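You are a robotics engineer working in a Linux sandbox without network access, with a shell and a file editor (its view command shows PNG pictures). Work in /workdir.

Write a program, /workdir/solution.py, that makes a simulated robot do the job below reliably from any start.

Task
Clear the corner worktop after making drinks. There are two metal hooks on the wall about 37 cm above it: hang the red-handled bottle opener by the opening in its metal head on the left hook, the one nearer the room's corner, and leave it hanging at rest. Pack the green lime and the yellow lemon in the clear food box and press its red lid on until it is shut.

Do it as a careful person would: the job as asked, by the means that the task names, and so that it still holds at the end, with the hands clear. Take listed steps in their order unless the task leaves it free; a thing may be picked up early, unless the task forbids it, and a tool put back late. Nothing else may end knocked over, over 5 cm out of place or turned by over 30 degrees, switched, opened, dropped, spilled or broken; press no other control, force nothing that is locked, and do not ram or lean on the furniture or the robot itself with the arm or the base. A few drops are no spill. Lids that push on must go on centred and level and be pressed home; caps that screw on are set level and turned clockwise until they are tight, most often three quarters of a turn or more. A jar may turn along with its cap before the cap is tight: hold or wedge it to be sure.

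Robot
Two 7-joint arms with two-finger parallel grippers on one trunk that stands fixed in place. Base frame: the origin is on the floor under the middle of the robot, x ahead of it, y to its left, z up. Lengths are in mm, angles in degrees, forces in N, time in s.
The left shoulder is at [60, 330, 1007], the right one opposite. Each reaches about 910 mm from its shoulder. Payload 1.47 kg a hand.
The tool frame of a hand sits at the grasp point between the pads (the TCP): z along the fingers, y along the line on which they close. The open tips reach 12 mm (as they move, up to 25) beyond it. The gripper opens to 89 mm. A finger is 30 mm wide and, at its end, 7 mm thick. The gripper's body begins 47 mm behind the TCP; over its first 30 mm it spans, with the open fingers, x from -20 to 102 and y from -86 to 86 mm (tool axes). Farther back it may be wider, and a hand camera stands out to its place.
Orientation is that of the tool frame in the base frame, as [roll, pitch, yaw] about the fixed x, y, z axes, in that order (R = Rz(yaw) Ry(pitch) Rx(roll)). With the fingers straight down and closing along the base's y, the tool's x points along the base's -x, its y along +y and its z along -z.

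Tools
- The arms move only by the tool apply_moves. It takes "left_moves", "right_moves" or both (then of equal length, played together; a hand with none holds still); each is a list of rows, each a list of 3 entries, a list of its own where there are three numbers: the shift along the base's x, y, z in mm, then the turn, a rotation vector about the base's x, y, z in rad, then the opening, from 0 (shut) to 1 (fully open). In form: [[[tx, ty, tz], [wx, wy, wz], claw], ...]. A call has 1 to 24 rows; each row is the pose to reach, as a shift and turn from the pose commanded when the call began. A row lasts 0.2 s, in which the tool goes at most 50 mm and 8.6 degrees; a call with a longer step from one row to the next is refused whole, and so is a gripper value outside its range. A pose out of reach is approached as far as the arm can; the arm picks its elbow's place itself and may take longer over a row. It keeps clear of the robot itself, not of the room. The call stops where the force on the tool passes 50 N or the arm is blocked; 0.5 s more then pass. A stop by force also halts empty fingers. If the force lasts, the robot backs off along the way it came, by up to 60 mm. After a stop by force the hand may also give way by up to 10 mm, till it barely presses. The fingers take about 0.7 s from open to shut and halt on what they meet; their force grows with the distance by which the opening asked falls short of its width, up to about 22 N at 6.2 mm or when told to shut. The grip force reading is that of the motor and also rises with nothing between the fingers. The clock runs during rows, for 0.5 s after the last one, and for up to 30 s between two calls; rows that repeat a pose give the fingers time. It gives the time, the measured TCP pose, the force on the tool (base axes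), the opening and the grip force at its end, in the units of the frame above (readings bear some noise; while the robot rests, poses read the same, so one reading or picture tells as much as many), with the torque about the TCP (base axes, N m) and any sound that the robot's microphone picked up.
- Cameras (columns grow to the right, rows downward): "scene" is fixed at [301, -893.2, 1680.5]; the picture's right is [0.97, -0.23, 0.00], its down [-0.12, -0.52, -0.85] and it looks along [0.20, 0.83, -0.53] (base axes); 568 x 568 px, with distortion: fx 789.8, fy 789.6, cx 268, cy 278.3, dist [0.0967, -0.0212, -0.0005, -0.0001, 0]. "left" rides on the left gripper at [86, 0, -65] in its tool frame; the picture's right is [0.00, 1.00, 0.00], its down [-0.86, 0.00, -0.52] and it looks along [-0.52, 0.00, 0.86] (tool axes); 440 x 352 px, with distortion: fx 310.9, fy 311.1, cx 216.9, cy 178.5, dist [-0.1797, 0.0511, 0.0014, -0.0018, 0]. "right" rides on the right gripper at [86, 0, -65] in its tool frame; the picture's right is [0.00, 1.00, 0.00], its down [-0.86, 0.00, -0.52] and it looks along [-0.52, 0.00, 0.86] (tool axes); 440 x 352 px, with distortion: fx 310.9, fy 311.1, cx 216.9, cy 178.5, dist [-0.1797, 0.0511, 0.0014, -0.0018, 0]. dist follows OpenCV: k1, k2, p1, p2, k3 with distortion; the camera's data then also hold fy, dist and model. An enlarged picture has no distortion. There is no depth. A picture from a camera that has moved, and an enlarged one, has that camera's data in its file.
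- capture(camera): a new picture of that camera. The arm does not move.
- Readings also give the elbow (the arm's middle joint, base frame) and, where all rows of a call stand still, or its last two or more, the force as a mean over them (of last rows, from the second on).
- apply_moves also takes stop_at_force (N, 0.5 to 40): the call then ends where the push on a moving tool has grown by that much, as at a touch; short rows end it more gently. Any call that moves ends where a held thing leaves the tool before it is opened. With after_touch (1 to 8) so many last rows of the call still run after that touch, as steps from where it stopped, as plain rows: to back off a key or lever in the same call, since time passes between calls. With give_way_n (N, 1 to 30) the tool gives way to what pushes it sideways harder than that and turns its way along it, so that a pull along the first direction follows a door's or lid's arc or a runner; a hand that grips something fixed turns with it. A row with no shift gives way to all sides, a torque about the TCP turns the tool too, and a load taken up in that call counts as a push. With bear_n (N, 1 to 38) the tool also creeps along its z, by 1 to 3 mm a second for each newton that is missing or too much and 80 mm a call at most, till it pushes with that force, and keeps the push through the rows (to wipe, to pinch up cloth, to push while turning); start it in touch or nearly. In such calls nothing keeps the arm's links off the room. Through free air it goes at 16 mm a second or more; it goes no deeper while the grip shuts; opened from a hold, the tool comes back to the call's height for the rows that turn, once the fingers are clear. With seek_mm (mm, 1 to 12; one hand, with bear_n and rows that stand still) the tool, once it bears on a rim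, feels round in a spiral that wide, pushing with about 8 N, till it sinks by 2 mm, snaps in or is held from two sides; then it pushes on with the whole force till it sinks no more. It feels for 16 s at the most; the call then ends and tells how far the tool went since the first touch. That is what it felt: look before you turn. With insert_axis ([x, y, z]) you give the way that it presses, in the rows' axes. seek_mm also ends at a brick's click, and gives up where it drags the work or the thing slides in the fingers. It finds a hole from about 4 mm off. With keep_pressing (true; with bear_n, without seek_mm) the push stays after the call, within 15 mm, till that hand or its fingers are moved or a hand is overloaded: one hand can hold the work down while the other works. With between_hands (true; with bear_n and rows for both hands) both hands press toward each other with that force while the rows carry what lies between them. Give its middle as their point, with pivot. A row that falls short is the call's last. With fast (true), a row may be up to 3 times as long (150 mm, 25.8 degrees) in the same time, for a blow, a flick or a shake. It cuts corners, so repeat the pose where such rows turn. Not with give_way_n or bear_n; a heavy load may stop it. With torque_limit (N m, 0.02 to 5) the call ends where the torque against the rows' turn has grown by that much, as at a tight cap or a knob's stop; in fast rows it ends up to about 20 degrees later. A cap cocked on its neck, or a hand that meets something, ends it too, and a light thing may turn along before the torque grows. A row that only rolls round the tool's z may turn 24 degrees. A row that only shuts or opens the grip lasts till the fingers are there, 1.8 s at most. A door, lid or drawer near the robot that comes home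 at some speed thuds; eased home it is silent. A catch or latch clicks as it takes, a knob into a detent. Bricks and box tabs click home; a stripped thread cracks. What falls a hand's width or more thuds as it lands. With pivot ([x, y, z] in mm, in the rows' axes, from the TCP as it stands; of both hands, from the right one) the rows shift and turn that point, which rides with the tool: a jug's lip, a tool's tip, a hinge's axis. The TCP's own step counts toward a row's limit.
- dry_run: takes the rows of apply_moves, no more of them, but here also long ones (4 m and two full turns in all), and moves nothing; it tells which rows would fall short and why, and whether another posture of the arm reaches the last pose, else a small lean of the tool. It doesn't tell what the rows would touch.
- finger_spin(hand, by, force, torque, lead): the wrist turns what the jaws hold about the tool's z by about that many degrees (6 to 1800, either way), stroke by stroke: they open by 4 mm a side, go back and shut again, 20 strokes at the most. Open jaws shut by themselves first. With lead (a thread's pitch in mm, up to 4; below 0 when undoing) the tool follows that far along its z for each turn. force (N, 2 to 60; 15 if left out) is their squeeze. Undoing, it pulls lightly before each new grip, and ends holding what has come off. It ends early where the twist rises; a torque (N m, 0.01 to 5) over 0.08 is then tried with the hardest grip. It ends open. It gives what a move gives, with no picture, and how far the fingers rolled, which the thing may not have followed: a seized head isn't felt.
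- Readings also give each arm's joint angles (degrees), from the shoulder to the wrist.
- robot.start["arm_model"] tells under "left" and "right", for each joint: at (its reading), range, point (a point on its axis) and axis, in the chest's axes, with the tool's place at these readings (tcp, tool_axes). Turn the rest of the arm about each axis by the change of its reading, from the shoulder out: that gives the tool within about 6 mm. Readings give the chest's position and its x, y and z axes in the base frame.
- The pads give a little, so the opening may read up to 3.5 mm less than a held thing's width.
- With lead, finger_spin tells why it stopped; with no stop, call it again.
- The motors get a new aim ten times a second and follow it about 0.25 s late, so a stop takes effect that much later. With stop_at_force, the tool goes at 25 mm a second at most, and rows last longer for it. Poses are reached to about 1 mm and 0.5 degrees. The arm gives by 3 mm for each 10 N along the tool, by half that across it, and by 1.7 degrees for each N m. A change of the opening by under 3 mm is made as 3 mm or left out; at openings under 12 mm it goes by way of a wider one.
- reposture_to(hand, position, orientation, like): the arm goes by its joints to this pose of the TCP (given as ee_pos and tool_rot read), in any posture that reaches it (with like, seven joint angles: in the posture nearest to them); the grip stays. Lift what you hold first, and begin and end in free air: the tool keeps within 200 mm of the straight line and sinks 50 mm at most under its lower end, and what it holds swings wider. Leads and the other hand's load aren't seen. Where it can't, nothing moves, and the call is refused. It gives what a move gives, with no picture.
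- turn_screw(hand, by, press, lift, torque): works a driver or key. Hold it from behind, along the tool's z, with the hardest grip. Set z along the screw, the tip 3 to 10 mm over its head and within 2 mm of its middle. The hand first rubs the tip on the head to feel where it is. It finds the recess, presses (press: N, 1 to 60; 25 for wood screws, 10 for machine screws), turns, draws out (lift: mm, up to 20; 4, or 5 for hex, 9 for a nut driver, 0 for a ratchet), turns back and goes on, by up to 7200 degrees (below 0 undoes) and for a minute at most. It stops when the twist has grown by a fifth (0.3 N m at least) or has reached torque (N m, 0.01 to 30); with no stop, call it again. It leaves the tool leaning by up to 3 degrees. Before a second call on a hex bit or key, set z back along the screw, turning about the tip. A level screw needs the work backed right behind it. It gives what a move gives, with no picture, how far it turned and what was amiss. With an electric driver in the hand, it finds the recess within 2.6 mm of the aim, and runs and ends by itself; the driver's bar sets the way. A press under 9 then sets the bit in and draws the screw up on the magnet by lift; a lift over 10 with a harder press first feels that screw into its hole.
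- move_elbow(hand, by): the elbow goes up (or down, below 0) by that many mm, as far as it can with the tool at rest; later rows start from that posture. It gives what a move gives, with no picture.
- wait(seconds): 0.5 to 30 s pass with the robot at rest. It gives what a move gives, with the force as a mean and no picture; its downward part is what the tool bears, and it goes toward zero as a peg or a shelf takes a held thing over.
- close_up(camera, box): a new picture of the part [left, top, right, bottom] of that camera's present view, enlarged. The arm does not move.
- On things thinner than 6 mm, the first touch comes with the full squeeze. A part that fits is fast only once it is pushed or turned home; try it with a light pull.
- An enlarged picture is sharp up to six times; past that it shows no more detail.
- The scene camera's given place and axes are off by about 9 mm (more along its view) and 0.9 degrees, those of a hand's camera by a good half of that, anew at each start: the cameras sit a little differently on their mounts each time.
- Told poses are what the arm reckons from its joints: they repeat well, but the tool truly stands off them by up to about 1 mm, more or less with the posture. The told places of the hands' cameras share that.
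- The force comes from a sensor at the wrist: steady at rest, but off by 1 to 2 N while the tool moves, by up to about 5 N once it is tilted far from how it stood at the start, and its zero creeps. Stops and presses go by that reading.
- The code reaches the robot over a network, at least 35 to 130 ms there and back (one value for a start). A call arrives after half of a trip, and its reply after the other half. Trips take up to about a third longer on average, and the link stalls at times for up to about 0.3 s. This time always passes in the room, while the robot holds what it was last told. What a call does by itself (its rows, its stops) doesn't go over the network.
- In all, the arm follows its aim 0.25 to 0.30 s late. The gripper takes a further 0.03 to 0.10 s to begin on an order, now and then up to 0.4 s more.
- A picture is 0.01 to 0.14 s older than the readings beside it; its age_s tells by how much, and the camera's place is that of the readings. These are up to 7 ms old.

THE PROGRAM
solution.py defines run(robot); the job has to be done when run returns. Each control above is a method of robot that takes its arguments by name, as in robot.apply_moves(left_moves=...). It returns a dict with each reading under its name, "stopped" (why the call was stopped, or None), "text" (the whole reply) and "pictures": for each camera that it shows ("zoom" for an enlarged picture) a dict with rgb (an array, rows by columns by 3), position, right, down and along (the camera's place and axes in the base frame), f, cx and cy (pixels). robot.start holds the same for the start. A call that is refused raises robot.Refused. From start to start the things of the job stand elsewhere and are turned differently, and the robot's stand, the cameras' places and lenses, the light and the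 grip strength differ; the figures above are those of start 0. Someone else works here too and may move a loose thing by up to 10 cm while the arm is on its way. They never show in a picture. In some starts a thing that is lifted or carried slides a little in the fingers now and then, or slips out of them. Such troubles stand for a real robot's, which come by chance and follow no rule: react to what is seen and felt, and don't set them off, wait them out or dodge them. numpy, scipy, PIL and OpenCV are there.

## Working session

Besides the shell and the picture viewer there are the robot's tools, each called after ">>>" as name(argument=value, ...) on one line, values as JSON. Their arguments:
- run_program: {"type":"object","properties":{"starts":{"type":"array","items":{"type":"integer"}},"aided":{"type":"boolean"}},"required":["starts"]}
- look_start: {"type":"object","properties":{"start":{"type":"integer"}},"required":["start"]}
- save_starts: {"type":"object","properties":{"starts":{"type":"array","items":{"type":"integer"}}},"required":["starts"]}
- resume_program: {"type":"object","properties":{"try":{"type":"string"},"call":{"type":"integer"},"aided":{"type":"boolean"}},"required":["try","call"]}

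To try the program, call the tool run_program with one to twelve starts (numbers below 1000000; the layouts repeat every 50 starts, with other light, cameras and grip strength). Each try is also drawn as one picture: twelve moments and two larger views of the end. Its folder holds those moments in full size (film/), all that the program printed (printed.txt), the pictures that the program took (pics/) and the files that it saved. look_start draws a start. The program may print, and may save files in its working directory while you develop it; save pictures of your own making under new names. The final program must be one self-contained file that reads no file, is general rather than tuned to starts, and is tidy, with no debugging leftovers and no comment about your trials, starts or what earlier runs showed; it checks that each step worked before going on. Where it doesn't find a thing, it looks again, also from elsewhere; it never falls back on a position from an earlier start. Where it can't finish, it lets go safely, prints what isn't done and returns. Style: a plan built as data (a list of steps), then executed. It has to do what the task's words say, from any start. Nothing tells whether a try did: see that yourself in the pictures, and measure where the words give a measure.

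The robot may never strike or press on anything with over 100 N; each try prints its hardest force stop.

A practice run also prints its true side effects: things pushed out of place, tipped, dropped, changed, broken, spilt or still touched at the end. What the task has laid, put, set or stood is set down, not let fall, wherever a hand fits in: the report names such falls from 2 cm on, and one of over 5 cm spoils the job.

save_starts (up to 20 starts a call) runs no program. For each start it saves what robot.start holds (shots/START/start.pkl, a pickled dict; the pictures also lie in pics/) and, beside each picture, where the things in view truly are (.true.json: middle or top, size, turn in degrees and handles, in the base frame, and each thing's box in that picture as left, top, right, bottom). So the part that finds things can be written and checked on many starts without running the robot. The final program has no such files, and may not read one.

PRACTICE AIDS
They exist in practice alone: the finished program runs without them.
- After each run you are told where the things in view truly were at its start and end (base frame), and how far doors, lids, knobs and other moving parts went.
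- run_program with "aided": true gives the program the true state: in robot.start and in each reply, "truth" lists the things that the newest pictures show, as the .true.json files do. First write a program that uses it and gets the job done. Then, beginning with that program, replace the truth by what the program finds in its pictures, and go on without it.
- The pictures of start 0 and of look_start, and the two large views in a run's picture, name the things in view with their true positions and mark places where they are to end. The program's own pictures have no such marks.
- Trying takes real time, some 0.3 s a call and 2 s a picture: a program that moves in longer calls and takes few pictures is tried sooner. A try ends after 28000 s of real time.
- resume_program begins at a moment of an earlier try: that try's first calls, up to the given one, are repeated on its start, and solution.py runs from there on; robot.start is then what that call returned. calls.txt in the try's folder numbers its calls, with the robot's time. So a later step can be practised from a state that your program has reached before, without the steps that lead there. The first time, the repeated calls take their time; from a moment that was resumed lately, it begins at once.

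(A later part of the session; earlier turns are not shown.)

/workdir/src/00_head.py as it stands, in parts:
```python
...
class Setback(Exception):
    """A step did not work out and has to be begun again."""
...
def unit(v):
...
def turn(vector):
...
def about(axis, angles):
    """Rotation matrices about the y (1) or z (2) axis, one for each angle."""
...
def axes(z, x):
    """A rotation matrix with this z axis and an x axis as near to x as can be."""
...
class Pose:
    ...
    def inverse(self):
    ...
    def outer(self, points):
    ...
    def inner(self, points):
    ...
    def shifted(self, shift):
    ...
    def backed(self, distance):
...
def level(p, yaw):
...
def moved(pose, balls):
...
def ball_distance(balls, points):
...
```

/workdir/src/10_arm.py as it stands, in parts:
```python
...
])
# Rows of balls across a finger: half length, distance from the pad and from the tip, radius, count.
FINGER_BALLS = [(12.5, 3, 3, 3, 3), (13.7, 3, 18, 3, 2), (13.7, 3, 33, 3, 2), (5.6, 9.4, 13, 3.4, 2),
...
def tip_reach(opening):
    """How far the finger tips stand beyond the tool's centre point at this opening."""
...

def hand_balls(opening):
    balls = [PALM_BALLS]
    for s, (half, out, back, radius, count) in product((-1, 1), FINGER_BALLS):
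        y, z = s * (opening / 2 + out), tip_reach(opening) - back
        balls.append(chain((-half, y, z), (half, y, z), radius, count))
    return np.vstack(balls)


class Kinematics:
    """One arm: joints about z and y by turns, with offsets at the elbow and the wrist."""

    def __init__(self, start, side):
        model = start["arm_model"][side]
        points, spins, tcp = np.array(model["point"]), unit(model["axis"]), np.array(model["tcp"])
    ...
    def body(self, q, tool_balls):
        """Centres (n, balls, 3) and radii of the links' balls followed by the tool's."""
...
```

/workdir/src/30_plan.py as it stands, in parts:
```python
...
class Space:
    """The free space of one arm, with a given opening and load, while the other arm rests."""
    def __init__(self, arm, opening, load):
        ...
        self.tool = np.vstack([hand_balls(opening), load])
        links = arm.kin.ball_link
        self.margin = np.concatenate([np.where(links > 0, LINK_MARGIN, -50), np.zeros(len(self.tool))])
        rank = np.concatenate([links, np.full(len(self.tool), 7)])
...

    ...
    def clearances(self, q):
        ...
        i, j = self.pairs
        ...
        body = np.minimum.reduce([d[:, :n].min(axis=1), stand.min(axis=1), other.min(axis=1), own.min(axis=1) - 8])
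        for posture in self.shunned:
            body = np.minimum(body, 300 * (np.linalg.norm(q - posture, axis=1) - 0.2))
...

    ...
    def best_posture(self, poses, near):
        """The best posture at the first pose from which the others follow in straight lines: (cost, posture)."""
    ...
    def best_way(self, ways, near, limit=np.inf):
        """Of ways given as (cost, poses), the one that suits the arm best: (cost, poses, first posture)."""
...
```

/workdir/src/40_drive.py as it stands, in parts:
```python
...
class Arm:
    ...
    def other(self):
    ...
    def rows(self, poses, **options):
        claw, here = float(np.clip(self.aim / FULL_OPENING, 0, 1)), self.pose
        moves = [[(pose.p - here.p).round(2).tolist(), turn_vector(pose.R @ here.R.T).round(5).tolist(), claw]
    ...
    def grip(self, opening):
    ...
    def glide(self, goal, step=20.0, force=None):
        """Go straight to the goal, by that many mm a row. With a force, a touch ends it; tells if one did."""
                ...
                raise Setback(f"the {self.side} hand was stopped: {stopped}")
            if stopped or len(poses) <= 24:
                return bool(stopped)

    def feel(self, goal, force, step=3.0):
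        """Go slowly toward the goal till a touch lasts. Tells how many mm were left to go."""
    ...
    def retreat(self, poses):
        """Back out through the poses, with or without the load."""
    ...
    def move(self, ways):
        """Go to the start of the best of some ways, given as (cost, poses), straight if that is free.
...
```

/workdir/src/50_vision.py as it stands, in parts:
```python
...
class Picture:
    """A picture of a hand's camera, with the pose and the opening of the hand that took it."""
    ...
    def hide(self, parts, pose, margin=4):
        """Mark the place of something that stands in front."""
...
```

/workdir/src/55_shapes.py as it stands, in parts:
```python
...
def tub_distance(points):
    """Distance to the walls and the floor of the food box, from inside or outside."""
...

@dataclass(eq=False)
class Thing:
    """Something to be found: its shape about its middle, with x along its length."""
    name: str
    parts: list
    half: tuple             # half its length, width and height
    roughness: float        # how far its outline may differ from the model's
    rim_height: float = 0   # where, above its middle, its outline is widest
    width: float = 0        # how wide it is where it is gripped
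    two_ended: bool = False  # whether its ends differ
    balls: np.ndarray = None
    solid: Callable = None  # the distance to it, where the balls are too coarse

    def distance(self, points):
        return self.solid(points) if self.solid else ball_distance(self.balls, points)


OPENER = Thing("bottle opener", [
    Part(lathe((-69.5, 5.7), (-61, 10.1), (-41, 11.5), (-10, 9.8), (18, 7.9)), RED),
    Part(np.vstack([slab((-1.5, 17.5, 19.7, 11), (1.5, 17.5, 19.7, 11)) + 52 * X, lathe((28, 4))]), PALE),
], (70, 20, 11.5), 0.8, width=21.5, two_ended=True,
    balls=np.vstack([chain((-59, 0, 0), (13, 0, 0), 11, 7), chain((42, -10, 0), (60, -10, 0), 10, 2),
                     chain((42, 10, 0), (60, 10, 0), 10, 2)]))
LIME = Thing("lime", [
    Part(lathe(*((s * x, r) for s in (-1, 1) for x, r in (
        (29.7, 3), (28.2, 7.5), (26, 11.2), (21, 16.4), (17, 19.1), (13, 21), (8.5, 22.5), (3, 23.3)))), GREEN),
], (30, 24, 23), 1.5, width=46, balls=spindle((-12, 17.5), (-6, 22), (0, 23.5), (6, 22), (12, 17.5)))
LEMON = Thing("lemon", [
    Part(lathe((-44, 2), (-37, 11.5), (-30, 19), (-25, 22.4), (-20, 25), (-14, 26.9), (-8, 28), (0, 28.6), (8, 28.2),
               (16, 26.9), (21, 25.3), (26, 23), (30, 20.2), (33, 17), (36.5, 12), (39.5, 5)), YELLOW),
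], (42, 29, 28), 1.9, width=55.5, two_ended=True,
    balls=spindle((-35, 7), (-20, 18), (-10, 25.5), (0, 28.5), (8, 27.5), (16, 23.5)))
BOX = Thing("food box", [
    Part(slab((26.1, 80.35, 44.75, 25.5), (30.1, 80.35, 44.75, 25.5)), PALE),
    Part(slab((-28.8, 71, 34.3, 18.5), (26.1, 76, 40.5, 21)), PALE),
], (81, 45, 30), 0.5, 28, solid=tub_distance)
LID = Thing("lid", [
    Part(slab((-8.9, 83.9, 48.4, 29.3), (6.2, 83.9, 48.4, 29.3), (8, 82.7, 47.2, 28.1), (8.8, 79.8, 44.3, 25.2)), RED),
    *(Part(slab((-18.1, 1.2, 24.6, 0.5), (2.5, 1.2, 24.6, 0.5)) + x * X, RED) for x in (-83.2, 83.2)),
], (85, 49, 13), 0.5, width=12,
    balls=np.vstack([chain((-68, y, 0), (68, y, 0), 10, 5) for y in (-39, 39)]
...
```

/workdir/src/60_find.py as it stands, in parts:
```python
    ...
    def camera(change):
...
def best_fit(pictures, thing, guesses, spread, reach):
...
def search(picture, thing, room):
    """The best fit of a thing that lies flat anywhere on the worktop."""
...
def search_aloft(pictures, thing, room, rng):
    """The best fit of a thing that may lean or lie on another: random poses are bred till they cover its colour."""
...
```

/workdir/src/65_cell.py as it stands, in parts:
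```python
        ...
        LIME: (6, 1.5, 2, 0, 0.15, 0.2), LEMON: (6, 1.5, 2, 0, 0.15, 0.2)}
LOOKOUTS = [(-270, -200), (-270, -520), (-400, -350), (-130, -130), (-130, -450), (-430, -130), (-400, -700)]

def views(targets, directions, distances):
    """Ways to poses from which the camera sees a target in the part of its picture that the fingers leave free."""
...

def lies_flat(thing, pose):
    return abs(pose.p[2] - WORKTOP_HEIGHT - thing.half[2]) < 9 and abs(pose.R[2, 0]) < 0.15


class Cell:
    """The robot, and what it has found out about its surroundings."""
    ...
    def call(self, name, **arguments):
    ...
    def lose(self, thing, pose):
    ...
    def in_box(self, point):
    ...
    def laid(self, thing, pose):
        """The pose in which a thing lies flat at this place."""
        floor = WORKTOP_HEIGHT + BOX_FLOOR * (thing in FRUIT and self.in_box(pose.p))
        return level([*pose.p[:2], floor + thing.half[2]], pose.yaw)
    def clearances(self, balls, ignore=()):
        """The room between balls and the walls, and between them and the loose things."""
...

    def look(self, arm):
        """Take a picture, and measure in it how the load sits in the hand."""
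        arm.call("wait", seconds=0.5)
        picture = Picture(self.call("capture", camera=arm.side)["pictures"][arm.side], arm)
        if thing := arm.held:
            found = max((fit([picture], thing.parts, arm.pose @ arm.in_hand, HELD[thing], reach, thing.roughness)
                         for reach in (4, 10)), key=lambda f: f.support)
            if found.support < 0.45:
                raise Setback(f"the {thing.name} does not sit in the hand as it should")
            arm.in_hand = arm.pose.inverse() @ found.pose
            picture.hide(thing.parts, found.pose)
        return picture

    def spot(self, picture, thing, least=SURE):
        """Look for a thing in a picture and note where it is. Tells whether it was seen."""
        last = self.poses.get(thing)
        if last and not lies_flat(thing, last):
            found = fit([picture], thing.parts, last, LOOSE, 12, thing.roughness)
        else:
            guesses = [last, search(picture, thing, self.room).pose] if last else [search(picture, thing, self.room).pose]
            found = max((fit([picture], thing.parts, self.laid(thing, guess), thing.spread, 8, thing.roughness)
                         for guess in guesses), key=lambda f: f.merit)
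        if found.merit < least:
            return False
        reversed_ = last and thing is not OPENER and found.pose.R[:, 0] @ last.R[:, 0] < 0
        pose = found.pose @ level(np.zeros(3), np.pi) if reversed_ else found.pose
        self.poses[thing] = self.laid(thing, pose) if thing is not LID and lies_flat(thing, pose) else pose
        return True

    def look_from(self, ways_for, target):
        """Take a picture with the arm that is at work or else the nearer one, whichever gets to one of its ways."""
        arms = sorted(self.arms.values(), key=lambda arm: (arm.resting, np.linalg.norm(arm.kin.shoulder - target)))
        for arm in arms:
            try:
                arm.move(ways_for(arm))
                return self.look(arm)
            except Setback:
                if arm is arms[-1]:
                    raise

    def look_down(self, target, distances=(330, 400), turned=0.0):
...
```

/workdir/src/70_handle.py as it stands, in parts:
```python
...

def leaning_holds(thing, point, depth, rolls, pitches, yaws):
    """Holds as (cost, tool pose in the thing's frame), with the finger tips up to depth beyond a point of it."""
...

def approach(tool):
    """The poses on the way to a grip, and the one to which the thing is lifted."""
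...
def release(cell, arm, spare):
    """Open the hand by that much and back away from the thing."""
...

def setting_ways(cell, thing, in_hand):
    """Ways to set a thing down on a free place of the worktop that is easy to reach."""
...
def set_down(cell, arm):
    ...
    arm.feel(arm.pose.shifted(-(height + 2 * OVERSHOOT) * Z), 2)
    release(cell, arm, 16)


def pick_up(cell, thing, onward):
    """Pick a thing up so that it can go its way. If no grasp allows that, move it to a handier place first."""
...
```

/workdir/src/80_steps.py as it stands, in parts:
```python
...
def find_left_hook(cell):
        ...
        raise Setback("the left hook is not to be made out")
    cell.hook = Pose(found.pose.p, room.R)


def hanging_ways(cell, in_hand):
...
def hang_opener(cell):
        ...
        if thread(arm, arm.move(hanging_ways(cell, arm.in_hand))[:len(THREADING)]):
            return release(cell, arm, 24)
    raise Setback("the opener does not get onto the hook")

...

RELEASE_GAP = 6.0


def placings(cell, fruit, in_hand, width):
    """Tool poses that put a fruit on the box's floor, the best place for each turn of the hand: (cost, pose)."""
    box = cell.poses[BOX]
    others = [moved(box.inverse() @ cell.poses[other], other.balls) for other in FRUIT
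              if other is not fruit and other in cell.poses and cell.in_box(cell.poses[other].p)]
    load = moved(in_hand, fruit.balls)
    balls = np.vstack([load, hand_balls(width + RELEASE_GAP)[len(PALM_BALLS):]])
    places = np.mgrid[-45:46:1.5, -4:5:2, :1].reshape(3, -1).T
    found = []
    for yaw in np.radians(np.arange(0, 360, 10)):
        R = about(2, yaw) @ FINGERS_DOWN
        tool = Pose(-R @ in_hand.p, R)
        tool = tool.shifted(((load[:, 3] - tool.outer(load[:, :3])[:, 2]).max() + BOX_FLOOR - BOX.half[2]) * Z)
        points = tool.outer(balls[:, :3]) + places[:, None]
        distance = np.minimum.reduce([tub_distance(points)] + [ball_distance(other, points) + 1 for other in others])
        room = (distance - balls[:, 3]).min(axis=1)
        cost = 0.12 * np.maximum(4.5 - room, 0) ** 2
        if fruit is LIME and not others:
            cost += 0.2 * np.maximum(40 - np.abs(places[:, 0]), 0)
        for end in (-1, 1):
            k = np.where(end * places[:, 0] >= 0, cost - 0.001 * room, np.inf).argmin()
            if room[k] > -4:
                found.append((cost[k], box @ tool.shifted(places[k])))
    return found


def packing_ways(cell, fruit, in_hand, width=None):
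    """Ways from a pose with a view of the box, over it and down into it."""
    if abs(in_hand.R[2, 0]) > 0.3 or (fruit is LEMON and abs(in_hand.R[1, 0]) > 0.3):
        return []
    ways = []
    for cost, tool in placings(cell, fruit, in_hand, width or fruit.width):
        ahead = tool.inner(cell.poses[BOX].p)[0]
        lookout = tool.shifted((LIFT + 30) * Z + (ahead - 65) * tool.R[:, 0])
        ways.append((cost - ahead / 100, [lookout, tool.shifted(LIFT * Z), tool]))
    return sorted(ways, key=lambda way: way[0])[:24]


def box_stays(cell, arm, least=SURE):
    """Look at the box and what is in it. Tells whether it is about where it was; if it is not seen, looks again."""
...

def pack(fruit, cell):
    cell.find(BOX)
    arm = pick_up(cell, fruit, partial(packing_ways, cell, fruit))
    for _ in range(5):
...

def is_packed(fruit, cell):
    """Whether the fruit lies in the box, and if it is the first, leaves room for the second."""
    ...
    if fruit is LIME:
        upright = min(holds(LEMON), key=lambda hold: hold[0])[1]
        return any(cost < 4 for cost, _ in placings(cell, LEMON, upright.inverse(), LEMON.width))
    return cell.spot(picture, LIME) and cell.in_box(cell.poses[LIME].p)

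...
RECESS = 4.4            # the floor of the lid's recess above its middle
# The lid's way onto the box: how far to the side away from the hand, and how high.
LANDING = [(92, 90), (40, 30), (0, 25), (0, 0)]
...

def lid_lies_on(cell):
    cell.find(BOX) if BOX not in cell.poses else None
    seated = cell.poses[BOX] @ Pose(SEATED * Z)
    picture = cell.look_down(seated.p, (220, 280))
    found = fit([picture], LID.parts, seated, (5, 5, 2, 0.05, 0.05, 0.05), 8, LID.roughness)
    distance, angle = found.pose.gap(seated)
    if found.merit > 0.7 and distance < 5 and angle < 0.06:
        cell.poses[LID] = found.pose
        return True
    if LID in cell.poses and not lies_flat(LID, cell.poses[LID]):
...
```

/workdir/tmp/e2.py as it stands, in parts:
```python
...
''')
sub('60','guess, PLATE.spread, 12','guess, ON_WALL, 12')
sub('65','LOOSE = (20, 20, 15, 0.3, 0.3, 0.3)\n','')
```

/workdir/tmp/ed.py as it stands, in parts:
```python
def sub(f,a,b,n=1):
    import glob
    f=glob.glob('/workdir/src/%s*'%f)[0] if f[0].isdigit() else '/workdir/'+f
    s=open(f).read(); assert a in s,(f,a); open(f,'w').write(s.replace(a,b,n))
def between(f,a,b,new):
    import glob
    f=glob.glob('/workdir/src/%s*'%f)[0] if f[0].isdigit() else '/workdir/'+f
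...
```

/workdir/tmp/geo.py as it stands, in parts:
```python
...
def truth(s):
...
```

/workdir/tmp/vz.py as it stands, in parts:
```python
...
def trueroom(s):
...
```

View /workdir/tmp/m1.png

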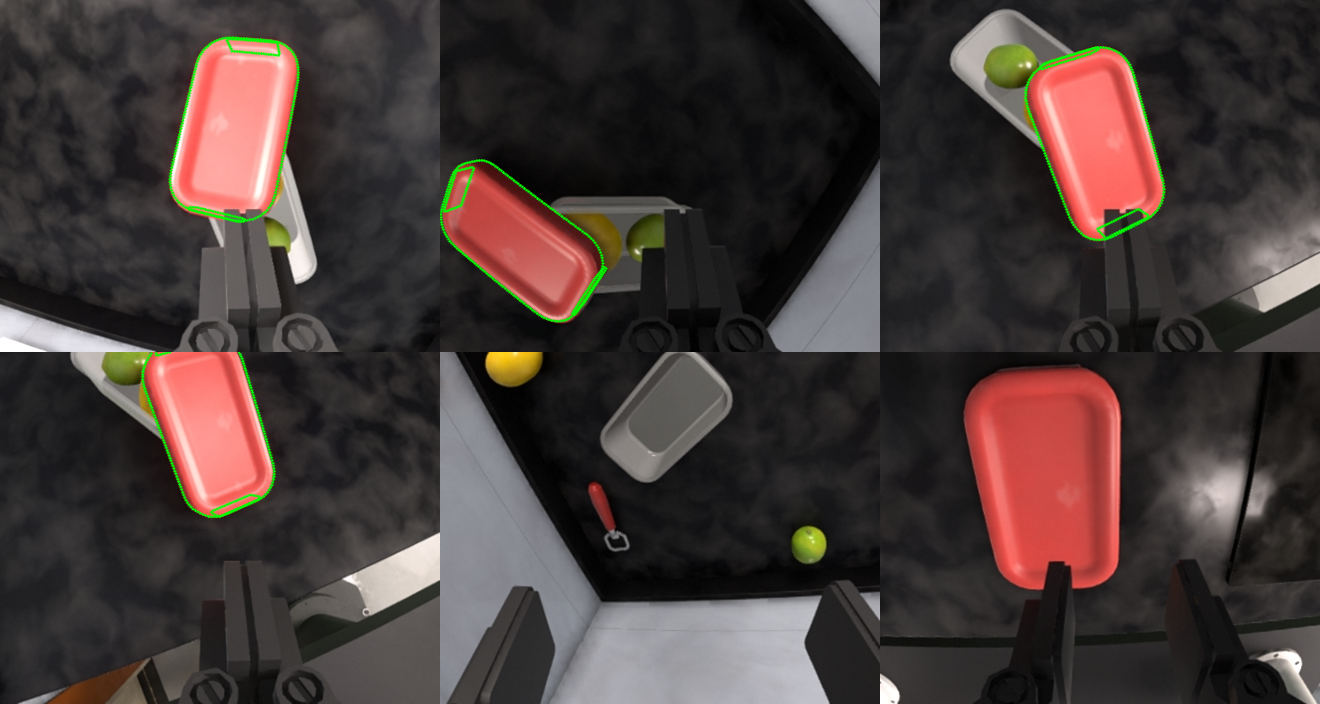

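```bash
cd /workdir/tmp && cat > e3.py <<'E'
from ed import *
# ---- hand
between('10','# Rows of balls across a finger','FULL_OPENING','''FINGER_END = 7.0        # a finger's thickness at its tip,
FINGER_TAPER = 0.25     # and how it grows from there
''')
between('10','def hand_balls','class Kinematics','''def hand_balls(opening):
    """Balls along the edges of the fingers, on their knuckles and on the gripper's body."""
    balls = [PALM_BALLS]
    for s in (-1, 1):
        y, z = opening / 2, tip_reach(opening)
        backs = [(x, s * (y + FINGER_END + FINGER_TAPER * b - 2.5), z - b, 2.5)
                 for x in (-13, 13) for b in (2.5, 9, 16, 23, 30, 37, 44)]
        pads = [(x, s * (y + 2.5), z - b, 2.5) for x, b in ((-13, 2.5), (0, 2.5), (13, 2.5), (-13, 20), (13, 20))]
        balls += [backs, pads, [(0, s * (y + 16), z - 62, 16)]]
    return np.vstack(balls)


''')
sub('55','(85, 49, 13), 0.5,','(85, 49, 13), 0.7,')
# ---- keep loads over the worktop
sub('30','''        links = arm.kin.ball_link
''','''        self.loaded = len(load) > 0
        links = arm.kin.ball_link
''')
sub('30','''        for posture in self.shunned:''','''        if self.loaded:
            d[:, -1] = np.minimum(d[:, -1], self.room.inner(centres[:, -1])[:, 0] + WORKTOP_DEPTH - 30)
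        for posture in self.shunned:''')
# ---- notice rows that fall short
sub('40','''            if stopped or len(poses) <= 24:
                return bool(stopped)
''','''            if not stopped and np.any(np.greater(self.pose.gap(poses[:24][-1]), (6, 0.1))):
                raise Setback(f"the {self.side} hand does not reach that far")
            if stopped or len(poses) <= 24:
                return bool(stopped)
''')
# ---- what the robot knows
between('65','SURE =','LOOKOUTS','''SURE = 0.55             # the merit of a fit that is believed
BOX_FLOOR = 4.0
# How far each thing may have shifted and turned in the hand, along and about its own axes.
HELD = {OPENER: (6, 1, 3, 0.15, 0.12, 0.05), LID: (5, 1, 1.5, 0.05, 0.1, 0.02),
        LIME: (3, 1.5, 3, 0, 0.1, 0.2), LEMON: (3, 1, 3, 0, 0.1, 0.1)}
''')
between('65','def lies_flat','class Cell','''def lies_flat(thing, pose):
    return abs(pose.p[2] - WORKTOP_HEIGHT - thing.half[2]) < 6 and pose.R[2, 2] > 0.995


''')
sub('65','(thing in FRUIT and self.in_box(pose.p))','(thing not in (BOX, LID) and self.in_box(pose.p))')
between('65','    def look(self',None,'''    def look(self, arm):
        """Take a picture, and measure in it how the load sits in the hand."""
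        arm.call("wait", seconds=0.5)
        picture = Picture(self.call("capture", camera=arm.side)["pictures"][arm.side], arm)
        if thing := arm.held:
            found = max((fit([picture], thing.parts, arm.pose @ arm.in_hand, HELD[thing], reach, thing.roughness)
                         for reach in (4, 9, 16)), key=lambda f: f.support)
            if found.support > 0.45:
                arm.in_hand = arm.pose.inverse() @ found.pose
            elif thing not in FRUIT:
                raise Setback(f"the {thing.name} does not sit in the hand as it should")
            picture.hide(thing.parts, arm.pose @ arm.in_hand)
        return picture

    def spot(self, picture, thing, least=SURE):
        """Look for a thing in a picture and note where it is. Tells whether it was seen."""
        last = self.poses.get(thing)
        if last and not lies_flat(thing, last):
            found = fit([picture], thing.parts, last, np.divide(LOOSE, 4), 8, thing.roughness)
        else:
            guesses = filter(None, [last, search(picture, thing, self.room).pose])
            found = best_fit([picture], thing, [self.laid(thing, guess) for guess in guesses], FLAT, 8)
        if found.merit < least:
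            return False
        self.poses[thing] = found.pose
        if last and thing is not OPENER and found.pose.R[:, 0] @ last.R[:, 0] < 0:
            self.poses[thing] = found.pose @ level(np.zeros(3), np.pi)
        return True

    def survey(self, picture, but):
        """Note anew where the things lie that a picture happens to show."""
        for thing, pose in list(self.poses.items()):
            if thing is not but and lies_flat(thing, pose):
                self.spot(picture, thing, 0.75)

    def look_from(self, ways_for, target):
        """Take a picture with the arm that is at work or else the nearer one, whichever gets to one of its ways."""
        arms = sorted(self.arms.values(), key=lambda arm: (arm.resting, np.linalg.norm(arm.kin.shoulder - target)))
        for arm in arms:
            try:
                arm.move(ways_for(arm))
                if arm.width < 60:
                    arm.grip(70)
                return self.look(arm)
            except Setback:
                if arm is arms[-1]:
                    raise

    def look_down(self, target, distances=(330, 400), unlike=None):
        """Take a picture of a place on the worktop, if need be from another side than an earlier one."""
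        def ways_for(arm):
            outward = unit((target - arm.kin.shoulder) * [1, 1, 0])
            slants = [(0.3, 0), (0.7, 0)] + [(0, 0), (0.6, -1.1), (0.6, 1.1)] * bool(unlike)
            directions = [unit(slope * about(2, swing) @ outward - Z) for slope, swing in slants]
            return views([target], [d for d in directions if not unlike or d @ unit(target - unlike.camera.p) < 0.91],
                         distances)

        return self.look_from(ways_for, target)

    def inspect(self, thing, place):
        """Look at a place from two sides, and note the thing if it is there, be it flat or leaning."""
        first = self.look_down(place, (260, 330))
        pictures = [first, self.look_down(place, (260, 330), first)]
        guesses = [self.laid(thing, search(picture, thing, self.room).pose) for picture in pictures]
        found = best_fit(pictures, thing, guesses, FLAT, 8)
        if thing is not BOX and found.merit < 0.9:
            aloft = search_aloft(pictures, thing, self.room, self.rng)
            found = aloft if aloft.merit > found.merit + 0.12 else found
        if found.merit > SURE:
            self.poses[thing] = found.pose

    def find(self, thing):
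        """Unless it is known where a thing is, look for it: first where it last was, then all over the worktop."""
        targets = [self.room.outer([x, y, 20]) for x, y in LOOKOUTS]
        if thing in self.missing:
            x, y, _ = self.room.inner(self.missing[thing].p)
            targets.insert(0, self.room.outer([min(x, -100), min(y, -100), 20]))
        while thing not in self.poses:
            if not targets:
                raise Setback(f"the {thing.name} is nowhere to be seen")
            picture = self.look_down(targets.pop(0))
            self.survey(picture, thing)
            found = search(picture, thing, self.room)
            if found.merit > 0.9:
                self.spot(picture, thing)
            elif found.merit > 0.2:
                self.inspect(thing, found.pose.p)
''')
# ---- holds
between('70','def leaning_holds','def approach','''@dataclass
class Hold:
    """A way to grip a thing."""
    cost: float
    tool: Pose              # in the thing's frame
    width: float            # how far the fingers must open to get round it
    twist: Pose             # how the shutting fingers turn it

    @property
    def in_hand(self):
        return self.tool.inverse() @ self.twist


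def leaning_holds(thing, point, depth, rolls, pitches, skews):
    """Holds with the finger tips up to depth beyond a point of the thing, but clear of the worktop."""
    point = np.array(point, float)
    for roll, pitch, skew in product(*({*angles, *np.negative(angles)} for angles in (rolls, pitches, skews))):
        slant = np.radians(skew) * (thing is OPENER)
        width = (thing.width + 31 * abs(np.sin(slant))) / np.cos(slant)
        fingers = np.vstack([hand_balls(width + more) for more in (0, 16)])
        for yaw in (skew, skew + 180):
            R = Rotation.from_euler("ZXY", [yaw, roll, pitch], degrees=True).as_matrix() @ FINGERS_DOWN
            tool = Pose(point, R).backed(tip_reach(thing.width) - depth)
            balls = moved(tool, fingers)
            short = max((balls[:, 3] - balls[:, 2]).max() + 1.3 - thing.half[2], 0) / -R[2, 2]
            if short <= max(depth - 3, 0):
                cost = 0.05 * abs(roll) + 0.06 * abs(pitch) + (skew != 0) + 0.03 * abs(skew)
                yield Hold(cost, tool.backed(short), width, level(point, slant) @ Pose(-point))


@cache
def holds(thing):
    if thing is OPENER:
        return list(leaning_holds(thing, (-15, 0, 0), 9.5, (0, 10, 20), (0, 15, 30, 45), (0, 20, 40)))
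    if thing is LID:
        rim = [hold for x, y in product((-12, 12), (-42.5, 42.5))
               for hold in leaning_holds(thing, (x, y, 5), 0, (0,), (0, 12), (0,))]
        return [hold for hold in rim if hold.in_hand.p[0] < 0]
    return list(leaning_holds(thing, (0, 0, 0), 8, (0, 15, 30), (0, 12, 30, 45), (0, 30, 60) if thing is LIME else (0,)))


''')
between('70','@dataclass\nclass Grasp','def setting_ways','''@dataclass
class Grasp:
    arm: Arm
    hold: Hold
    opening: float


def crowding(cell, thing, hold, opening):
    """What it costs that the hand comes near to other things in this grip."""
    tool = cell.poses[thing] @ hold.tool
    balls = np.array([moved(tool.backed(distance), hand_balls(opening)) for distance in (0, 15, 30, 50)])
    walls, loose = cell.clearances(balls, [thing])
    return 0.1 * (max(7 - walls, 0) ** 2 + max(5 - loose, 0) ** 2) if walls > 3 and loose > -6 else np.inf


def choose_grasp(cell, thing, onward):
    """The best grasp from which the thing can go one of the ways that onward gives for its pose in the hand."""
    options = []
    for hold in holds(thing):
        crowd, opening = min((crowding(cell, thing, hold, hold.width + spare) + (22 - spare) / 8, hold.width + spare)
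                             for spare in (22, 14, 8))
        options.append((hold.cost + crowd, hold, opening))
    least, best = np.inf, None
    for cost, hold, opening in sorted(options, key=lambda option: option[0]):
        ways = None
        for arm in cell.arms.values():
            if cost + 2 * GOOD_POSTURE >= least:
                return best
            reach, posture = Space(arm, opening, NO_LOAD).best_posture(approach(cell.poses[thing] @ hold.tool), arm.q)
            if cost + reach < least:
                ways = onward(hold.in_hand) if ways is None else ways
                loaded = Space(arm, thing.width, moved(hold.in_hand, thing.balls))
                more, poses, _ = loaded.best_way(ways, posture, least - cost - reach)
                if poses:
                    least, best = cost + reach + more, Grasp(arm, hold, opening)
    return best


def stays(cell, arm, thing, within):
    """Look at a thing and what lies near it. Tells whether it is still within that many mm of where it was."""
    picture, before = cell.look(arm), cell.poses[thing]
    cell.survey(picture, thing)
    if not cell.spot(picture, thing):
        cell.lose(thing, before)
        return False
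    distance, angle = cell.poses[thing].gap(before)
    return distance < within and angle < 0.5


def take(cell, thing, grasp):
    """Grip and lift a thing. Tells whether that was done; it is not if the thing has been moved."""
    arm, hold = grasp.arm, grasp.hold
    crowd = crowding(cell, thing, hold, grasp.opening)
    arm.grip(grasp.opening)
    way_out = arm.move([(0, approach(cell.poses[thing] @ hold.tool))])[:1]
    try:
        for within in (15, 8):
            if not stays(cell, arm, thing, within) or crowding(cell, thing, hold, grasp.opening) > crowd + 2:
                return False
            above, near, tool, _ = approach(cell.poses[thing] @ hold.tool)
            way_out = [near, above]
            if arm.feel(near, 5, 10) > 2.5:
                raise Setback(f"something is in the way above the {thing.name}")
        overshoot = 0 if thing is not LID else OVERSHOOT if lies_flat(LID, cell.poses[LID]) else 1.5
        if arm.feel(tool.backed(-overshoot), 1.5 if thing is LID else 4) > overshoot + 4:
            raise Setback(f"the fingers do not get round the {thing.name}")
        arm.grip(0)
        if not 0.75 < arm.width / thing.width < 1.3:
            arm.grip(grasp.opening)
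            cell.lose(thing, cell.poses[thing])
            raise Setback(f"the fingers did not catch the {thing.name}")
        arm.held, arm.in_hand = thing, arm.pose.inverse() @ cell.poses.pop(thing) @ hold.twist
        way_out = [arm.pose.shifted(LIFT * Z)]
    finally:
        arm.retreat(way_out)
    cell.look(arm)
    return True


def let_go(cell, arm, spare):
    """Open the hand by that much. Tells whether there was room for that."""
    cell.poses[arm.held], arm.held = arm.pose @ arm.in_hand, None
    arm.grip(min(arm.width + spare, FULL_OPENING))
    return arm.width > arm.aim - 2


def back_away(arm):
    arm.retreat(approach(arm.pose)[1::-1])


''')
sub('70','''    release(cell, arm, 16)
''','''    let_go(cell, arm, 16)
    back_away(arm)
    cell.poses[thing] = cell.laid(thing, cell.poses[thing])
''')
# ---- steps
sub('80','PLATE.spread','ON_WALL')
sub('80','''    cell.hook = Pose(found.pose.p, room.R)
''','''    cell.hook = Pose(found.pose.p, room.R)
    cell.room = room @ Pose((room.inner(found.pose.p)[0] - BACK_WALL) * X)
''')
sub('80','''            return release(cell, arm, 24)
''','''            let_go(cell, arm, 24)
            return back_away(arm)
''')
between('80','RELEASE_GAP =','def box_stays','''RELEASE_GAP = 6.0
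# How high over the box's floor each fruit is let go: lower down, the fingers have no room to open.
RELEASE_HEIGHT = {LIME: 3.0, LEMON: 10.0}


def placings(cell, fruit, in_hand, width, height):
    """Tool poses that hold a fruit that high over the box's floor, the best for each turn of the hand: (cost, pose)."""
    box = cell.poses[BOX]
    others = [moved(box.inverse() @ cell.poses[other], other.balls) for other in FRUIT
              if other is not fruit and other in cell.poses and cell.in_box(cell.poses[other].p)]
    load, fingers = moved(in_hand, fruit.balls), hand_balls(width + RELEASE_GAP)[len(PALM_BALLS):]
    balls = np.vstack([load, fingers - [0, 0, height, 0]])
    places = np.mgrid[-45:46:1.5, -3:3.1:1.5, :1].reshape(3, -1).T
    found = []
    for yaw in np.radians([90 * k + a for k in range(4) for a in (0, 10, 37, 41, 45, 49, 53, 80)]):
        R = about(2, yaw) @ FINGERS_DOWN
        tool = Pose(-R @ in_hand.p, R)
        tool = tool.shifted(((load[:, 3] - tool.outer(load[:, :3])[:, 2]).max() + BOX_FLOOR - BOX.half[2]) * Z)
        points = tool.outer(balls[:, :3]) + places[:, None]
        distance = np.minimum.reduce([tub_distance(points)] + [ball_distance(other, points) + 1 for other in others])
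        room = (distance - balls[:, 3]).min(axis=1)
        cost = 0.25 * np.maximum(3 - room, 0) ** 2
        if fruit is LIME and not others:
            cost += 0.4 * np.maximum(33 - np.abs(places[:, 0]), 0) + 4 * (abs(np.cos(yaw)) > 0.3)
        for end in (-1, 1):
            k = np.where(end * places[:, 0] >= 0, cost - 0.001 * room, np.inf).argmin()
            if room[k] > -2.5:
                found.append((cost[k], box @ tool.shifted(places[k] + height * Z)))
    return found


def packing_ways(cell, fruit, in_hand, width=None, height=None):
    """Ways from a pose with a view of the box, over it and down into it."""
    if fruit is LEMON and abs(in_hand.R[0, 0]) < 0.95:
        return []
    ways = []
    for cost, tool in placings(cell, fruit, in_hand, width or fruit.width - 2.5, height or RELEASE_HEIGHT[fruit]):
        ahead = tool.inner(cell.poses[BOX].p)[0]
        lookout = tool.shifted((LIFT + 15) * Z + (ahead - 65) * tool.R[:, 0])
        ways.append((cost - ahead / 100, [lookout, tool.shifted((LIFT - 10) * Z), tool]))
    return sorted(ways, key=lambda way: way[0])[:24]


''')
between('80','def pack(','def is_packed','''def lower_into_box(cell, arm, height):
    """Lower a fruit into the box and let go. Tells whether that was done; if not, it is held over the box again."""
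    fruit = arm.held
    way = arm.move(packing_ways(cell, fruit, arm.in_hand, arm.width, height))
    for stage, least in ((1, SURE), (2, 0.45)):
        if not box_stays(cell, arm, least):
            return False
        ways = packing_ways(cell, fruit, arm.in_hand, arm.width, height) or [(0, way)]
        way = min(ways, key=lambda other: other[0] + np.dot(other[1][-1].gap(way[-1]), (0.05, 3)))[1]
        arm.move([(0, way[1:])])
    try:
        if arm.feel(way[-1], 2.5) > 7:
            return False
        if not let_go(cell, arm, RELEASE_GAP):
            arm.grip(0)
            arm.held = fruit
            del cell.poses[fruit]
        return not arm.held
    finally:
        arm.retreat([way[1]])


def pack(fruit, cell):
    cell.find(BOX)
    arm = pick_up(cell, fruit, partial(packing_ways, cell, fruit))
    if not any(lower_into_box(cell, arm, RELEASE_HEIGHT[fruit] + more) for more in (0, 0, 3, 6, 12)):
        raise Setback(f"the {fruit.name} does not get down into the box")
    cell.poses[fruit] = cell.laid(fruit, cell.poses[fruit])


''')
sub('80','''        upright = min(holds(LEMON), key=lambda hold: hold[0])[1]
        return any(cost < 4 for cost, _ in placings(cell, LEMON, upright.inverse(), LEMON.width))
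''','''        upright = min(holds(LEMON), key=lambda hold: hold.cost)
        return any(cost < 3 for cost, _ in packing_ways(cell, LEMON, upright.in_hand))
''')
between('80',"# The lid's way onto the box",'def lid_lies_on','''LID_HINGE = np.array([0, -47.0, -3])    # where the lid's held side meets the box's rim
# The lid's way onto the box: how far beyond its place, how high, and how many degrees its free side is raised.
# From a view of the box it comes down beside it and slides in: its tabs and its held side square the box up.
COVERING = [(92, 80, 0), (-58, 45, 8), (-58, 2.5, 8), (3, 2.5, 8), (2.3, 2.5, 0), (2.3, -OVERSHOOT, 0)]


def covering_ways(cell, in_hand):
    in_hand = in_hand @ level(np.zeros(3), np.pi * (in_hand.inverse().p[1] > 0))
    return [(0, [cell.poses[BOX] @ level(SEATED * Z, yaw) @ Pose(LID_HINGE + [0, y, z], turn(np.radians(raised) * X))
                 @ Pose(-LID_HINGE) @ in_hand.inverse() for y, z, raised in COVERING]) for yaw in (0, np.pi)]


def slide_lid_on(cell, arm):
    """Lay the lid on the box and let go. Tells whether that was done; if not, it is held over the box again."""
    arm.move(covering_ways(cell, arm.in_hand))
    if not box_stays(cell, arm, 0.5):
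        return False
    way = min((poses for _, poses in covering_ways(cell, arm.in_hand)), key=lambda poses: poses[0].gap(arm.pose)[1])
    arm.glide(way[1])
    try:
        if any(arm.feel(pose, 5, 4) > 4 for pose in way[2:-1]) or abs(arm.feel(way[-1], 2, 2) - OVERSHOOT) > 3:
            return False
        cell.look(arm)
        if (arm.pose @ arm.in_hand).R[2, 2] < np.cos(0.05):
            return False
        let_go(cell, arm, 12)
        return True
    finally:
        arm.retreat([arm.pose.shifted(LIFT * Z)])


def put_lid_on(cell):
    cell.find(BOX)
    arm = pick_up(cell, LID, partial(covering_ways, cell))
    if not any(slide_lid_on(cell, arm) for _ in range(4)):
        raise Setback("the lid does not settle on the box")


''')
sub('80','    cell.find(BOX) if BOX not in cell.poses else None\n','    cell.find(BOX)\n')
sub('80','(5, 5, 2, 0.05, 0.05, 0.05), 8, LID.roughness)','(5, 5, 2, 0.05, 0.05, 0.05), 10, LID.roughness)')
sub('80','''found.merit > 0.7 and distance < 5 and angle < 0.06:
        cell.poses[LID] = found.pose
''','''found.merit > SURE and distance < 10 and abs(found.pose.p[2] - seated.p[2]) < 5 and found.pose.R[2, 2] > np.cos(0.06):
        cell.poses[LID], cell.poses[BOX] = found.pose, cell.laid(BOX, found.pose)
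''')
sub('80','    distance, angle = found.pose.gap(seated)\n','    distance, _ = found.pose.gap(seated)\n')
E
python e3.py && cat > off.py <<'E'
"""Offline planning over all layouts."""
from lg import *
class Rob:
    class Refused(Exception): pass
    def __init__(s,st): s.start=st
def mk(s):
    st=geo.load(s); c=Cell(Rob(st)); c.room=trueroom(s); T=geo.truth(s)
    for th in THINGS:
        if th.name in T: c.poses[th]=level(T[th.name]['centre'],np.radians(T[th.name]['yaw']))
    c.poses.setdefault(LID,c.room@Pose(np.array([-368,-582,13.])))
    c.hook=c.room@Pose(np.array([-5.5,-294,422.]))
    for side,a in c.arms.items():
        _,_,q=Space(a,88,NO_LOAD).best_way([(0,[Pose(np.array([x,(1 if side=='left' else -1)*y,1300.]),axes(-Z,-X))]) for x,y in ((250,350),(200,280))],a.q)
        a.rest=q; c.readings[side+'_joint angles']=np.degrees(q)
    return c
def desc(c,th,g):
    if not g: return 'NONE'
    R=(c.poses[th]@g.hold.tool).R; return '%s r%.0f t%.0f k%.0f o%.0f'%(g.arm.side[0],np.degrees(np.arcsin(abs(R[2,1]))),np.degrees(np.arccos(-R[2,2])),abs(np.degrees(g.hold.twist.yaw)),g.opening-g.hold.width)
def plan(s):
    c=mk(s); out=['%2d box %s'%(s,c.poses[BOX].p[:2].astype(int))]; t=time.time()
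    for th,on in ((OPENER,partial(hanging_ways,c)),(LIME,partial(packing_ways,c,LIME)),(LEMON,partial(packing_ways,c,LEMON)),(LID,partial(covering_ways,c))):
        if th not in c.poses: out.append('%s ?'%th.name); continue
        g=choose_grasp(c,th,on); d=desc(c,th,g)
        if not g: d='STAGE '+desc(c,th,choose_grasp(c,th,partial(setting_ways,c,th)))
        out.append(d)
        if th is OPENER: c.poses[th]=c.hook@HANGING
        if th is LIME:
            w=g and Space(g.arm,46,moved(g.hold.in_hand,th.balls)).best_way(on(g.hold.in_hand),g.arm.q)[1]
            c.poses[th]=c.laid(th,w[-1]@g.hold.in_hand) if w else c.poses[BOX]@level([32,0,-3],np.pi/2)
        if th is LEMON: c.poses.pop(th)
    return ' | '.join(out)+' %.0fs'%(time.time()-t)
if __name__=='__main__':
    from multiprocessing import Pool
    for l in Pool(2).imap(plan,eval(sys.argv[1])): print(l,flush=True)
E
export OMP_NUM_THREADS=1 OPENBLAS_NUM_THREADS=1; time python off.py "range(50)"
```

```text
 0 box [533  42] | l r10 t18 k0 o22 | l r0 t0 k0 o22 | r r30 t30 k0 o22 | l r0 t0 k0 o22 9s
 1 box [450  50] | l r0 t15 k0 o22 | l r0 t0 k0 o22 | r r0 t0 k0 o22 | l r0 t0 k0 o22 4s
 2 box [621 164] | l r0 t15 k0 o22 | l r0 t0 k0 o22 | l r0 t0 k0 o22 | l r0 t0 k0 o22 7s
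 3 box [406 116] | STAGE l r10 t18 k0 o22 | l r0 t0 k0 o22 | l r15 t15 k0 o22 | l r0 t0 k0 o22 6s
 4 box [398 134] | l r0 t15 k0 o22 | l r0 t0 k0 o22 | l r0 t0 k0 o22 | l r0 t0 k0 o22 5s
 5 box [715   3] | STAGE l r0 t45 k40 o22 | STAGE l r0 t0 k0 o22 | STAGE r r0 t30 k0 o22 | STAGE r r0 t0 k0 o22 49s
 6 box [506  79] | l r0 t15 k0 o22 | l r0 t0 k0 o22 | l r15 t15 k0 o22 | l r0 t0 k0 o22 5s
 7 box [485  17] | l r0 t30 k20 o22 | l r0 t0 k0 o22 | r r0 t12 k0 o22 | r r0 t0 k0 o22 2s
 8 box [532  89] | l r0 t15 k0 o22 | l r0 t0 k0 o22 | l r0 t12 k0 o22 | l r0 t0 k0 o22 3s
 9 box [513  46] | l r10 t18 k0 o22 | l r0 t0 k0 o22 | STAGE l r0 t30 k0 o22 | r r0 t0 k0 o22 5s
10 box [536  30] | l r0 t15 k0 o22 | l r0 t0 k0 o22 | STAGE r r0 t30 k0 o22 | l r0 t0 k0 o22 5s
11 box [453  65] | l r0 t15 k0 o22 | r r0 t0 k0 o22 | STAGE l r0 t30 k0 o22 | l r0 t0 k0 o22 4s
12 box [474  82] | l r0 t15 k0 o22 | l r0 t0 k0 o22 | r r0 t12 k0 o22 | l r0 t0 k0 o22 9s
13 box [526 240] | l r10 t18 k0 o22 | l r0 t12 k0 o22 | l r0 t12 k0 o22 | l r0 t0 k0 o22 4s
14 box [447  65] | STAGE r r10 t10 k0 o22 | l r0 t0 k0 o22 | r r0 t0 k0 o22 | l r0 t0 k0 o22 7s
15 box [506  24] | l r0 t15 k0 o22 | l r0 t0 k0 o22 | r r0 t0 k0 o22 | l r0 t0 k0 o22 2s
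16 box [305 206] | l r10 t18 k0 o14 | l r30 t30 k0 o22 | l r0 t12 k0 o22 | l r0 t0 k0 o22 3s
17 box [416  55] | l r0 t15 k0 o22 | l r0 t0 k0 o22 | l r0 t12 k0 o22 | l r0 t0 k0 o22 3s
18 box [386  63] | l r10 t18 k0 o22 | l r0 t0 k0 o22 | l r0 t0 k0 o22 | l r0 t0 k0 o22 6s
19 box [458  76] | l r10 t18 k0 o22 | l r0 t0 k0 o22 | r r15 t15 k0 o22 | l r0 t0 k0 o22 8s
20 box [454  86] | l r0 t15 k0 o22 | l r15 t15 k0 o22 | l r15 t15 k0 o22 | l r0 t0 k0 o22 4s
21 box [412  81] | l r0 t15 k0 o22 | l r0 t0 k0 o22 | r r0 t12 k0 o22 | l r0 t0 k0 o22 4s
22 box [526  91] | l r0 t15 k0 o22 | l r0 t12 k0 o22 | STAGE r r30 t41 k0 o22 | r r0 t0 k0 o22 10s
23 box [623 121] | l r10 t18 k20 o22 | l r0 t0 k0 o22 | l r15 t19 k0 o22 | l r0 t0 k0 o22 6s
24 box [395  42] | l r0 t15 k0 o22 | l r0 t0 k0 o22 | r r0 t12 k0 o22 | l r0 t0 k0 o22 5s
25 box [504  50] | l r10 t18 k40 o22 | l r0 t0 k0 o22 | r r30 t30 k0 o22 | r r0 t0 k0 o22 4s
26 box [372 106] | l r0 t15 k0 o22 | l r0 t0 k0 o22 | r r30 t32 k0 o22 | l r0 t0 k0 o22 8s
27 box [571 106] | l r10 t18 k40 o22 | l r0 t0 k0 o22 | r r0 t12 k0 o22 | l r0 t0 k0 o22 11s
28 box [528  48] | l r0 t15 k0 o22 | l r0 t0 k0 o22 | l r0 t12 k0 o22 | l r0 t0 k0 o22 6s
29 box [433 126] | STAGE NONE | l r0 t0 k0 o22 | l r0 t12 k0 o22 | l r0 t0 k0 o22 2s
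30 box [341 153] | STAGE l r10 t18 k0 o14 | l r0 t0 k0 o22 | l r0 t0 k0 o22 | l r0 t0 k0 o22 2s
31 box [455  85] | l r0 t15 k0 o22 | l r0 t0 k0 o22 | l r15 t15 k0 o22 | r r0 t0 k0 o22 4s
32 box [510 214] | l r0 t0 k0 o22 | l r0 t0 k0 o22 | l r0 t0 k0 o22 | l r0 t0 k0 o22 11s
33 box [556  83] | l r0 t15 k0 o22 | l r15 t15 k0 o22 | STAGE l r0 t30 k0 o22 | l r0 t0 k0 o22 4s
34 box [555 153] | l r0 t15 k0 o22 | l r0 t0 k0 o22 | l r0 t12 k0 o22 | l r0 t0 k0 o22 3s
35 box [410  69] | l r10 t18 k40 o22 | l r0 t0 k0 o22 | l r0 t0 k0 o22 | l r0 t0 k0 o22 8s
36 box [626 -16] | l r0 t15 k0 o22 | l r0 t0 k0 o22 | r r15 t15 k0 o22 | l r0 t0 k0 o22 6s
37 box [513 202] | l r0 t15 k0 o22 | l r0 t0 k0 o22 | l r0 t12 k0 o22 | l r0 t0 k0 o22 3s
38 box [588  83] | l r0 t15 k0 o22 | l r0 t12 k0 o22 | r r0 t0 k0 o22 | l r0 t0 k0 o22 5s
39 box [ 602 -144] | STAGE r r10 t18 k40 o22 | r r30 t32 k0 o22 | r r0 t0 k0 o22 | r r0 t0 k0 o22 2s
40 box [514 195] | l r0 t15 k0 o22 | l r0 t12 k0 o22 | l r0 t12 k0 o22 | l r0 t0 k0 o22 2s
41 box [488  11] | STAGE l r0 t15 k0 o22 | l r0 t0 k0 o22 | l r0 t0 k0 o22 | l r0 t0 k0 o22 9s
42 box [565 115] | l r10 t18 k0 o22 | l r0 t0 k0 o22 | r r15 t19 k0 o22 | l r0 t0 k0 o22 5s
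43 box [558 285] | l r0 t15 k0 o22 | l r30 t32 k0 o22 | l r15 t15 k0 o22 | l r0 t0 k0 o22 3s
44 box [439  76] | l r0 t15 k0 o22 | l r0 t0 k0 o22 | r r15 t15 k0 o22 | l r0 t0 k0 o22 7s
45 box [492  63] | l r10 t10 k0 o22 | l r0 t0 k0 o22 | r r15 t15 k0 o22 | l r0 t0 k0 o22 5s
46 box [563  52] | l r10 t18 k0 o22 | l r0 t0 k0 o22 | l r15 t15 k0 o22 | l r0 t0 k0 o22 5s
47 box [658 117] | l r0 t15 k0 o22 | l r0 t0 k0 o22 | l r0 t0 k0 o22 | l r0 t0 k0 o22 6s
48 box [461 -19] | l r10 t18 k20 o22 | r r0 t0 k0 o22 | r r30 t32 k0 o22 | l r0 t0 k0 o22 9s
49 box [655  21] | l r0 t15 k0 o22 | l r0 t0 k0 o22 | l r0 t0 k0 o22 | r r0 t12 k0 o22 6s
real	2m39.688s
user	5m14.084s
sys	0m1.859s
```

```bash
cd /workdir/tmp && cat > a9.py <<'E'
from off import *
for s in (3,14,29,30,39,41,23,25,27,35,48,16,5):
    c=mk(s); p=c.room.inverse()@c.poses[OPENER]; b=moved(c.poses[OPENER],OPENER.balls)
    print(s,'corner',c.room.p[:2],'opener',p.p[:2],round(np.degrees(p.yaw)),'clear',np.array(c.clearances(b+[0,0,10,0],[OPENER])))
c=mk(29)
for h in sorted(holds(OPENER),key=lambda h:h.cost):
    cr=min(crowding(c,OPENER,h,h.width+s) for s in (22,14,8))
    if cr<np.inf: print(round(h.cost,1),round(cr,1),(c.poses[OPENER]@h.tool).R[:,2].round(2).tolist(),[round(Space(a,h.width+8,NO_LOAD).best_posture(approach(c.poses[OPENER]@h.tool),a.q)[0],1) for a in c.arms.values()])
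E
python a9.py | head -50
```

```text
3 corner [877. 502.] opener [-115. -102.] -97 clear [ 16.4 192.8]
14 corner [827. 452.] opener [ -95. -456.] 112 clear [17.  90.4]
29 corner [827. 502.] opener [ -47. -383.] 88 clear [  8.9 167.5]
30 corner [777. 552.] opener [-239.  -50.] -10 clear [ 12.8 191.7]
39 corner [1081.4 -300.1] opener [-312.1  -60.3] 160 clear [ 4.4 27.2]
41 corner [877. 452.] opener [-142. -289.] -177 clear [17.  18.5]
23 corner [927. 452.] opener [-200. -397.] 92 clear [17. 40.]
25 corner [927. 452.] opener [-153. -337.] -137 clear [ 17. 160.]
27 corner [877. 502.] opener [-151. -163.] -107 clear [ 17.  144.2]
35 corner [877. 452.] opener [-127. -256.] -142 clear [17.  41.8]
48 corner [877. 452.] opener [-216.  -81.] -178 clear [ 17.  162.3]
16 corner [777. 552.] opener [-288.  -50.] 179 clear [ 13.  189.1]
5 corner [927. 402.] opener [ -69. -141.] -89 clear [ 17.  148.1]
```

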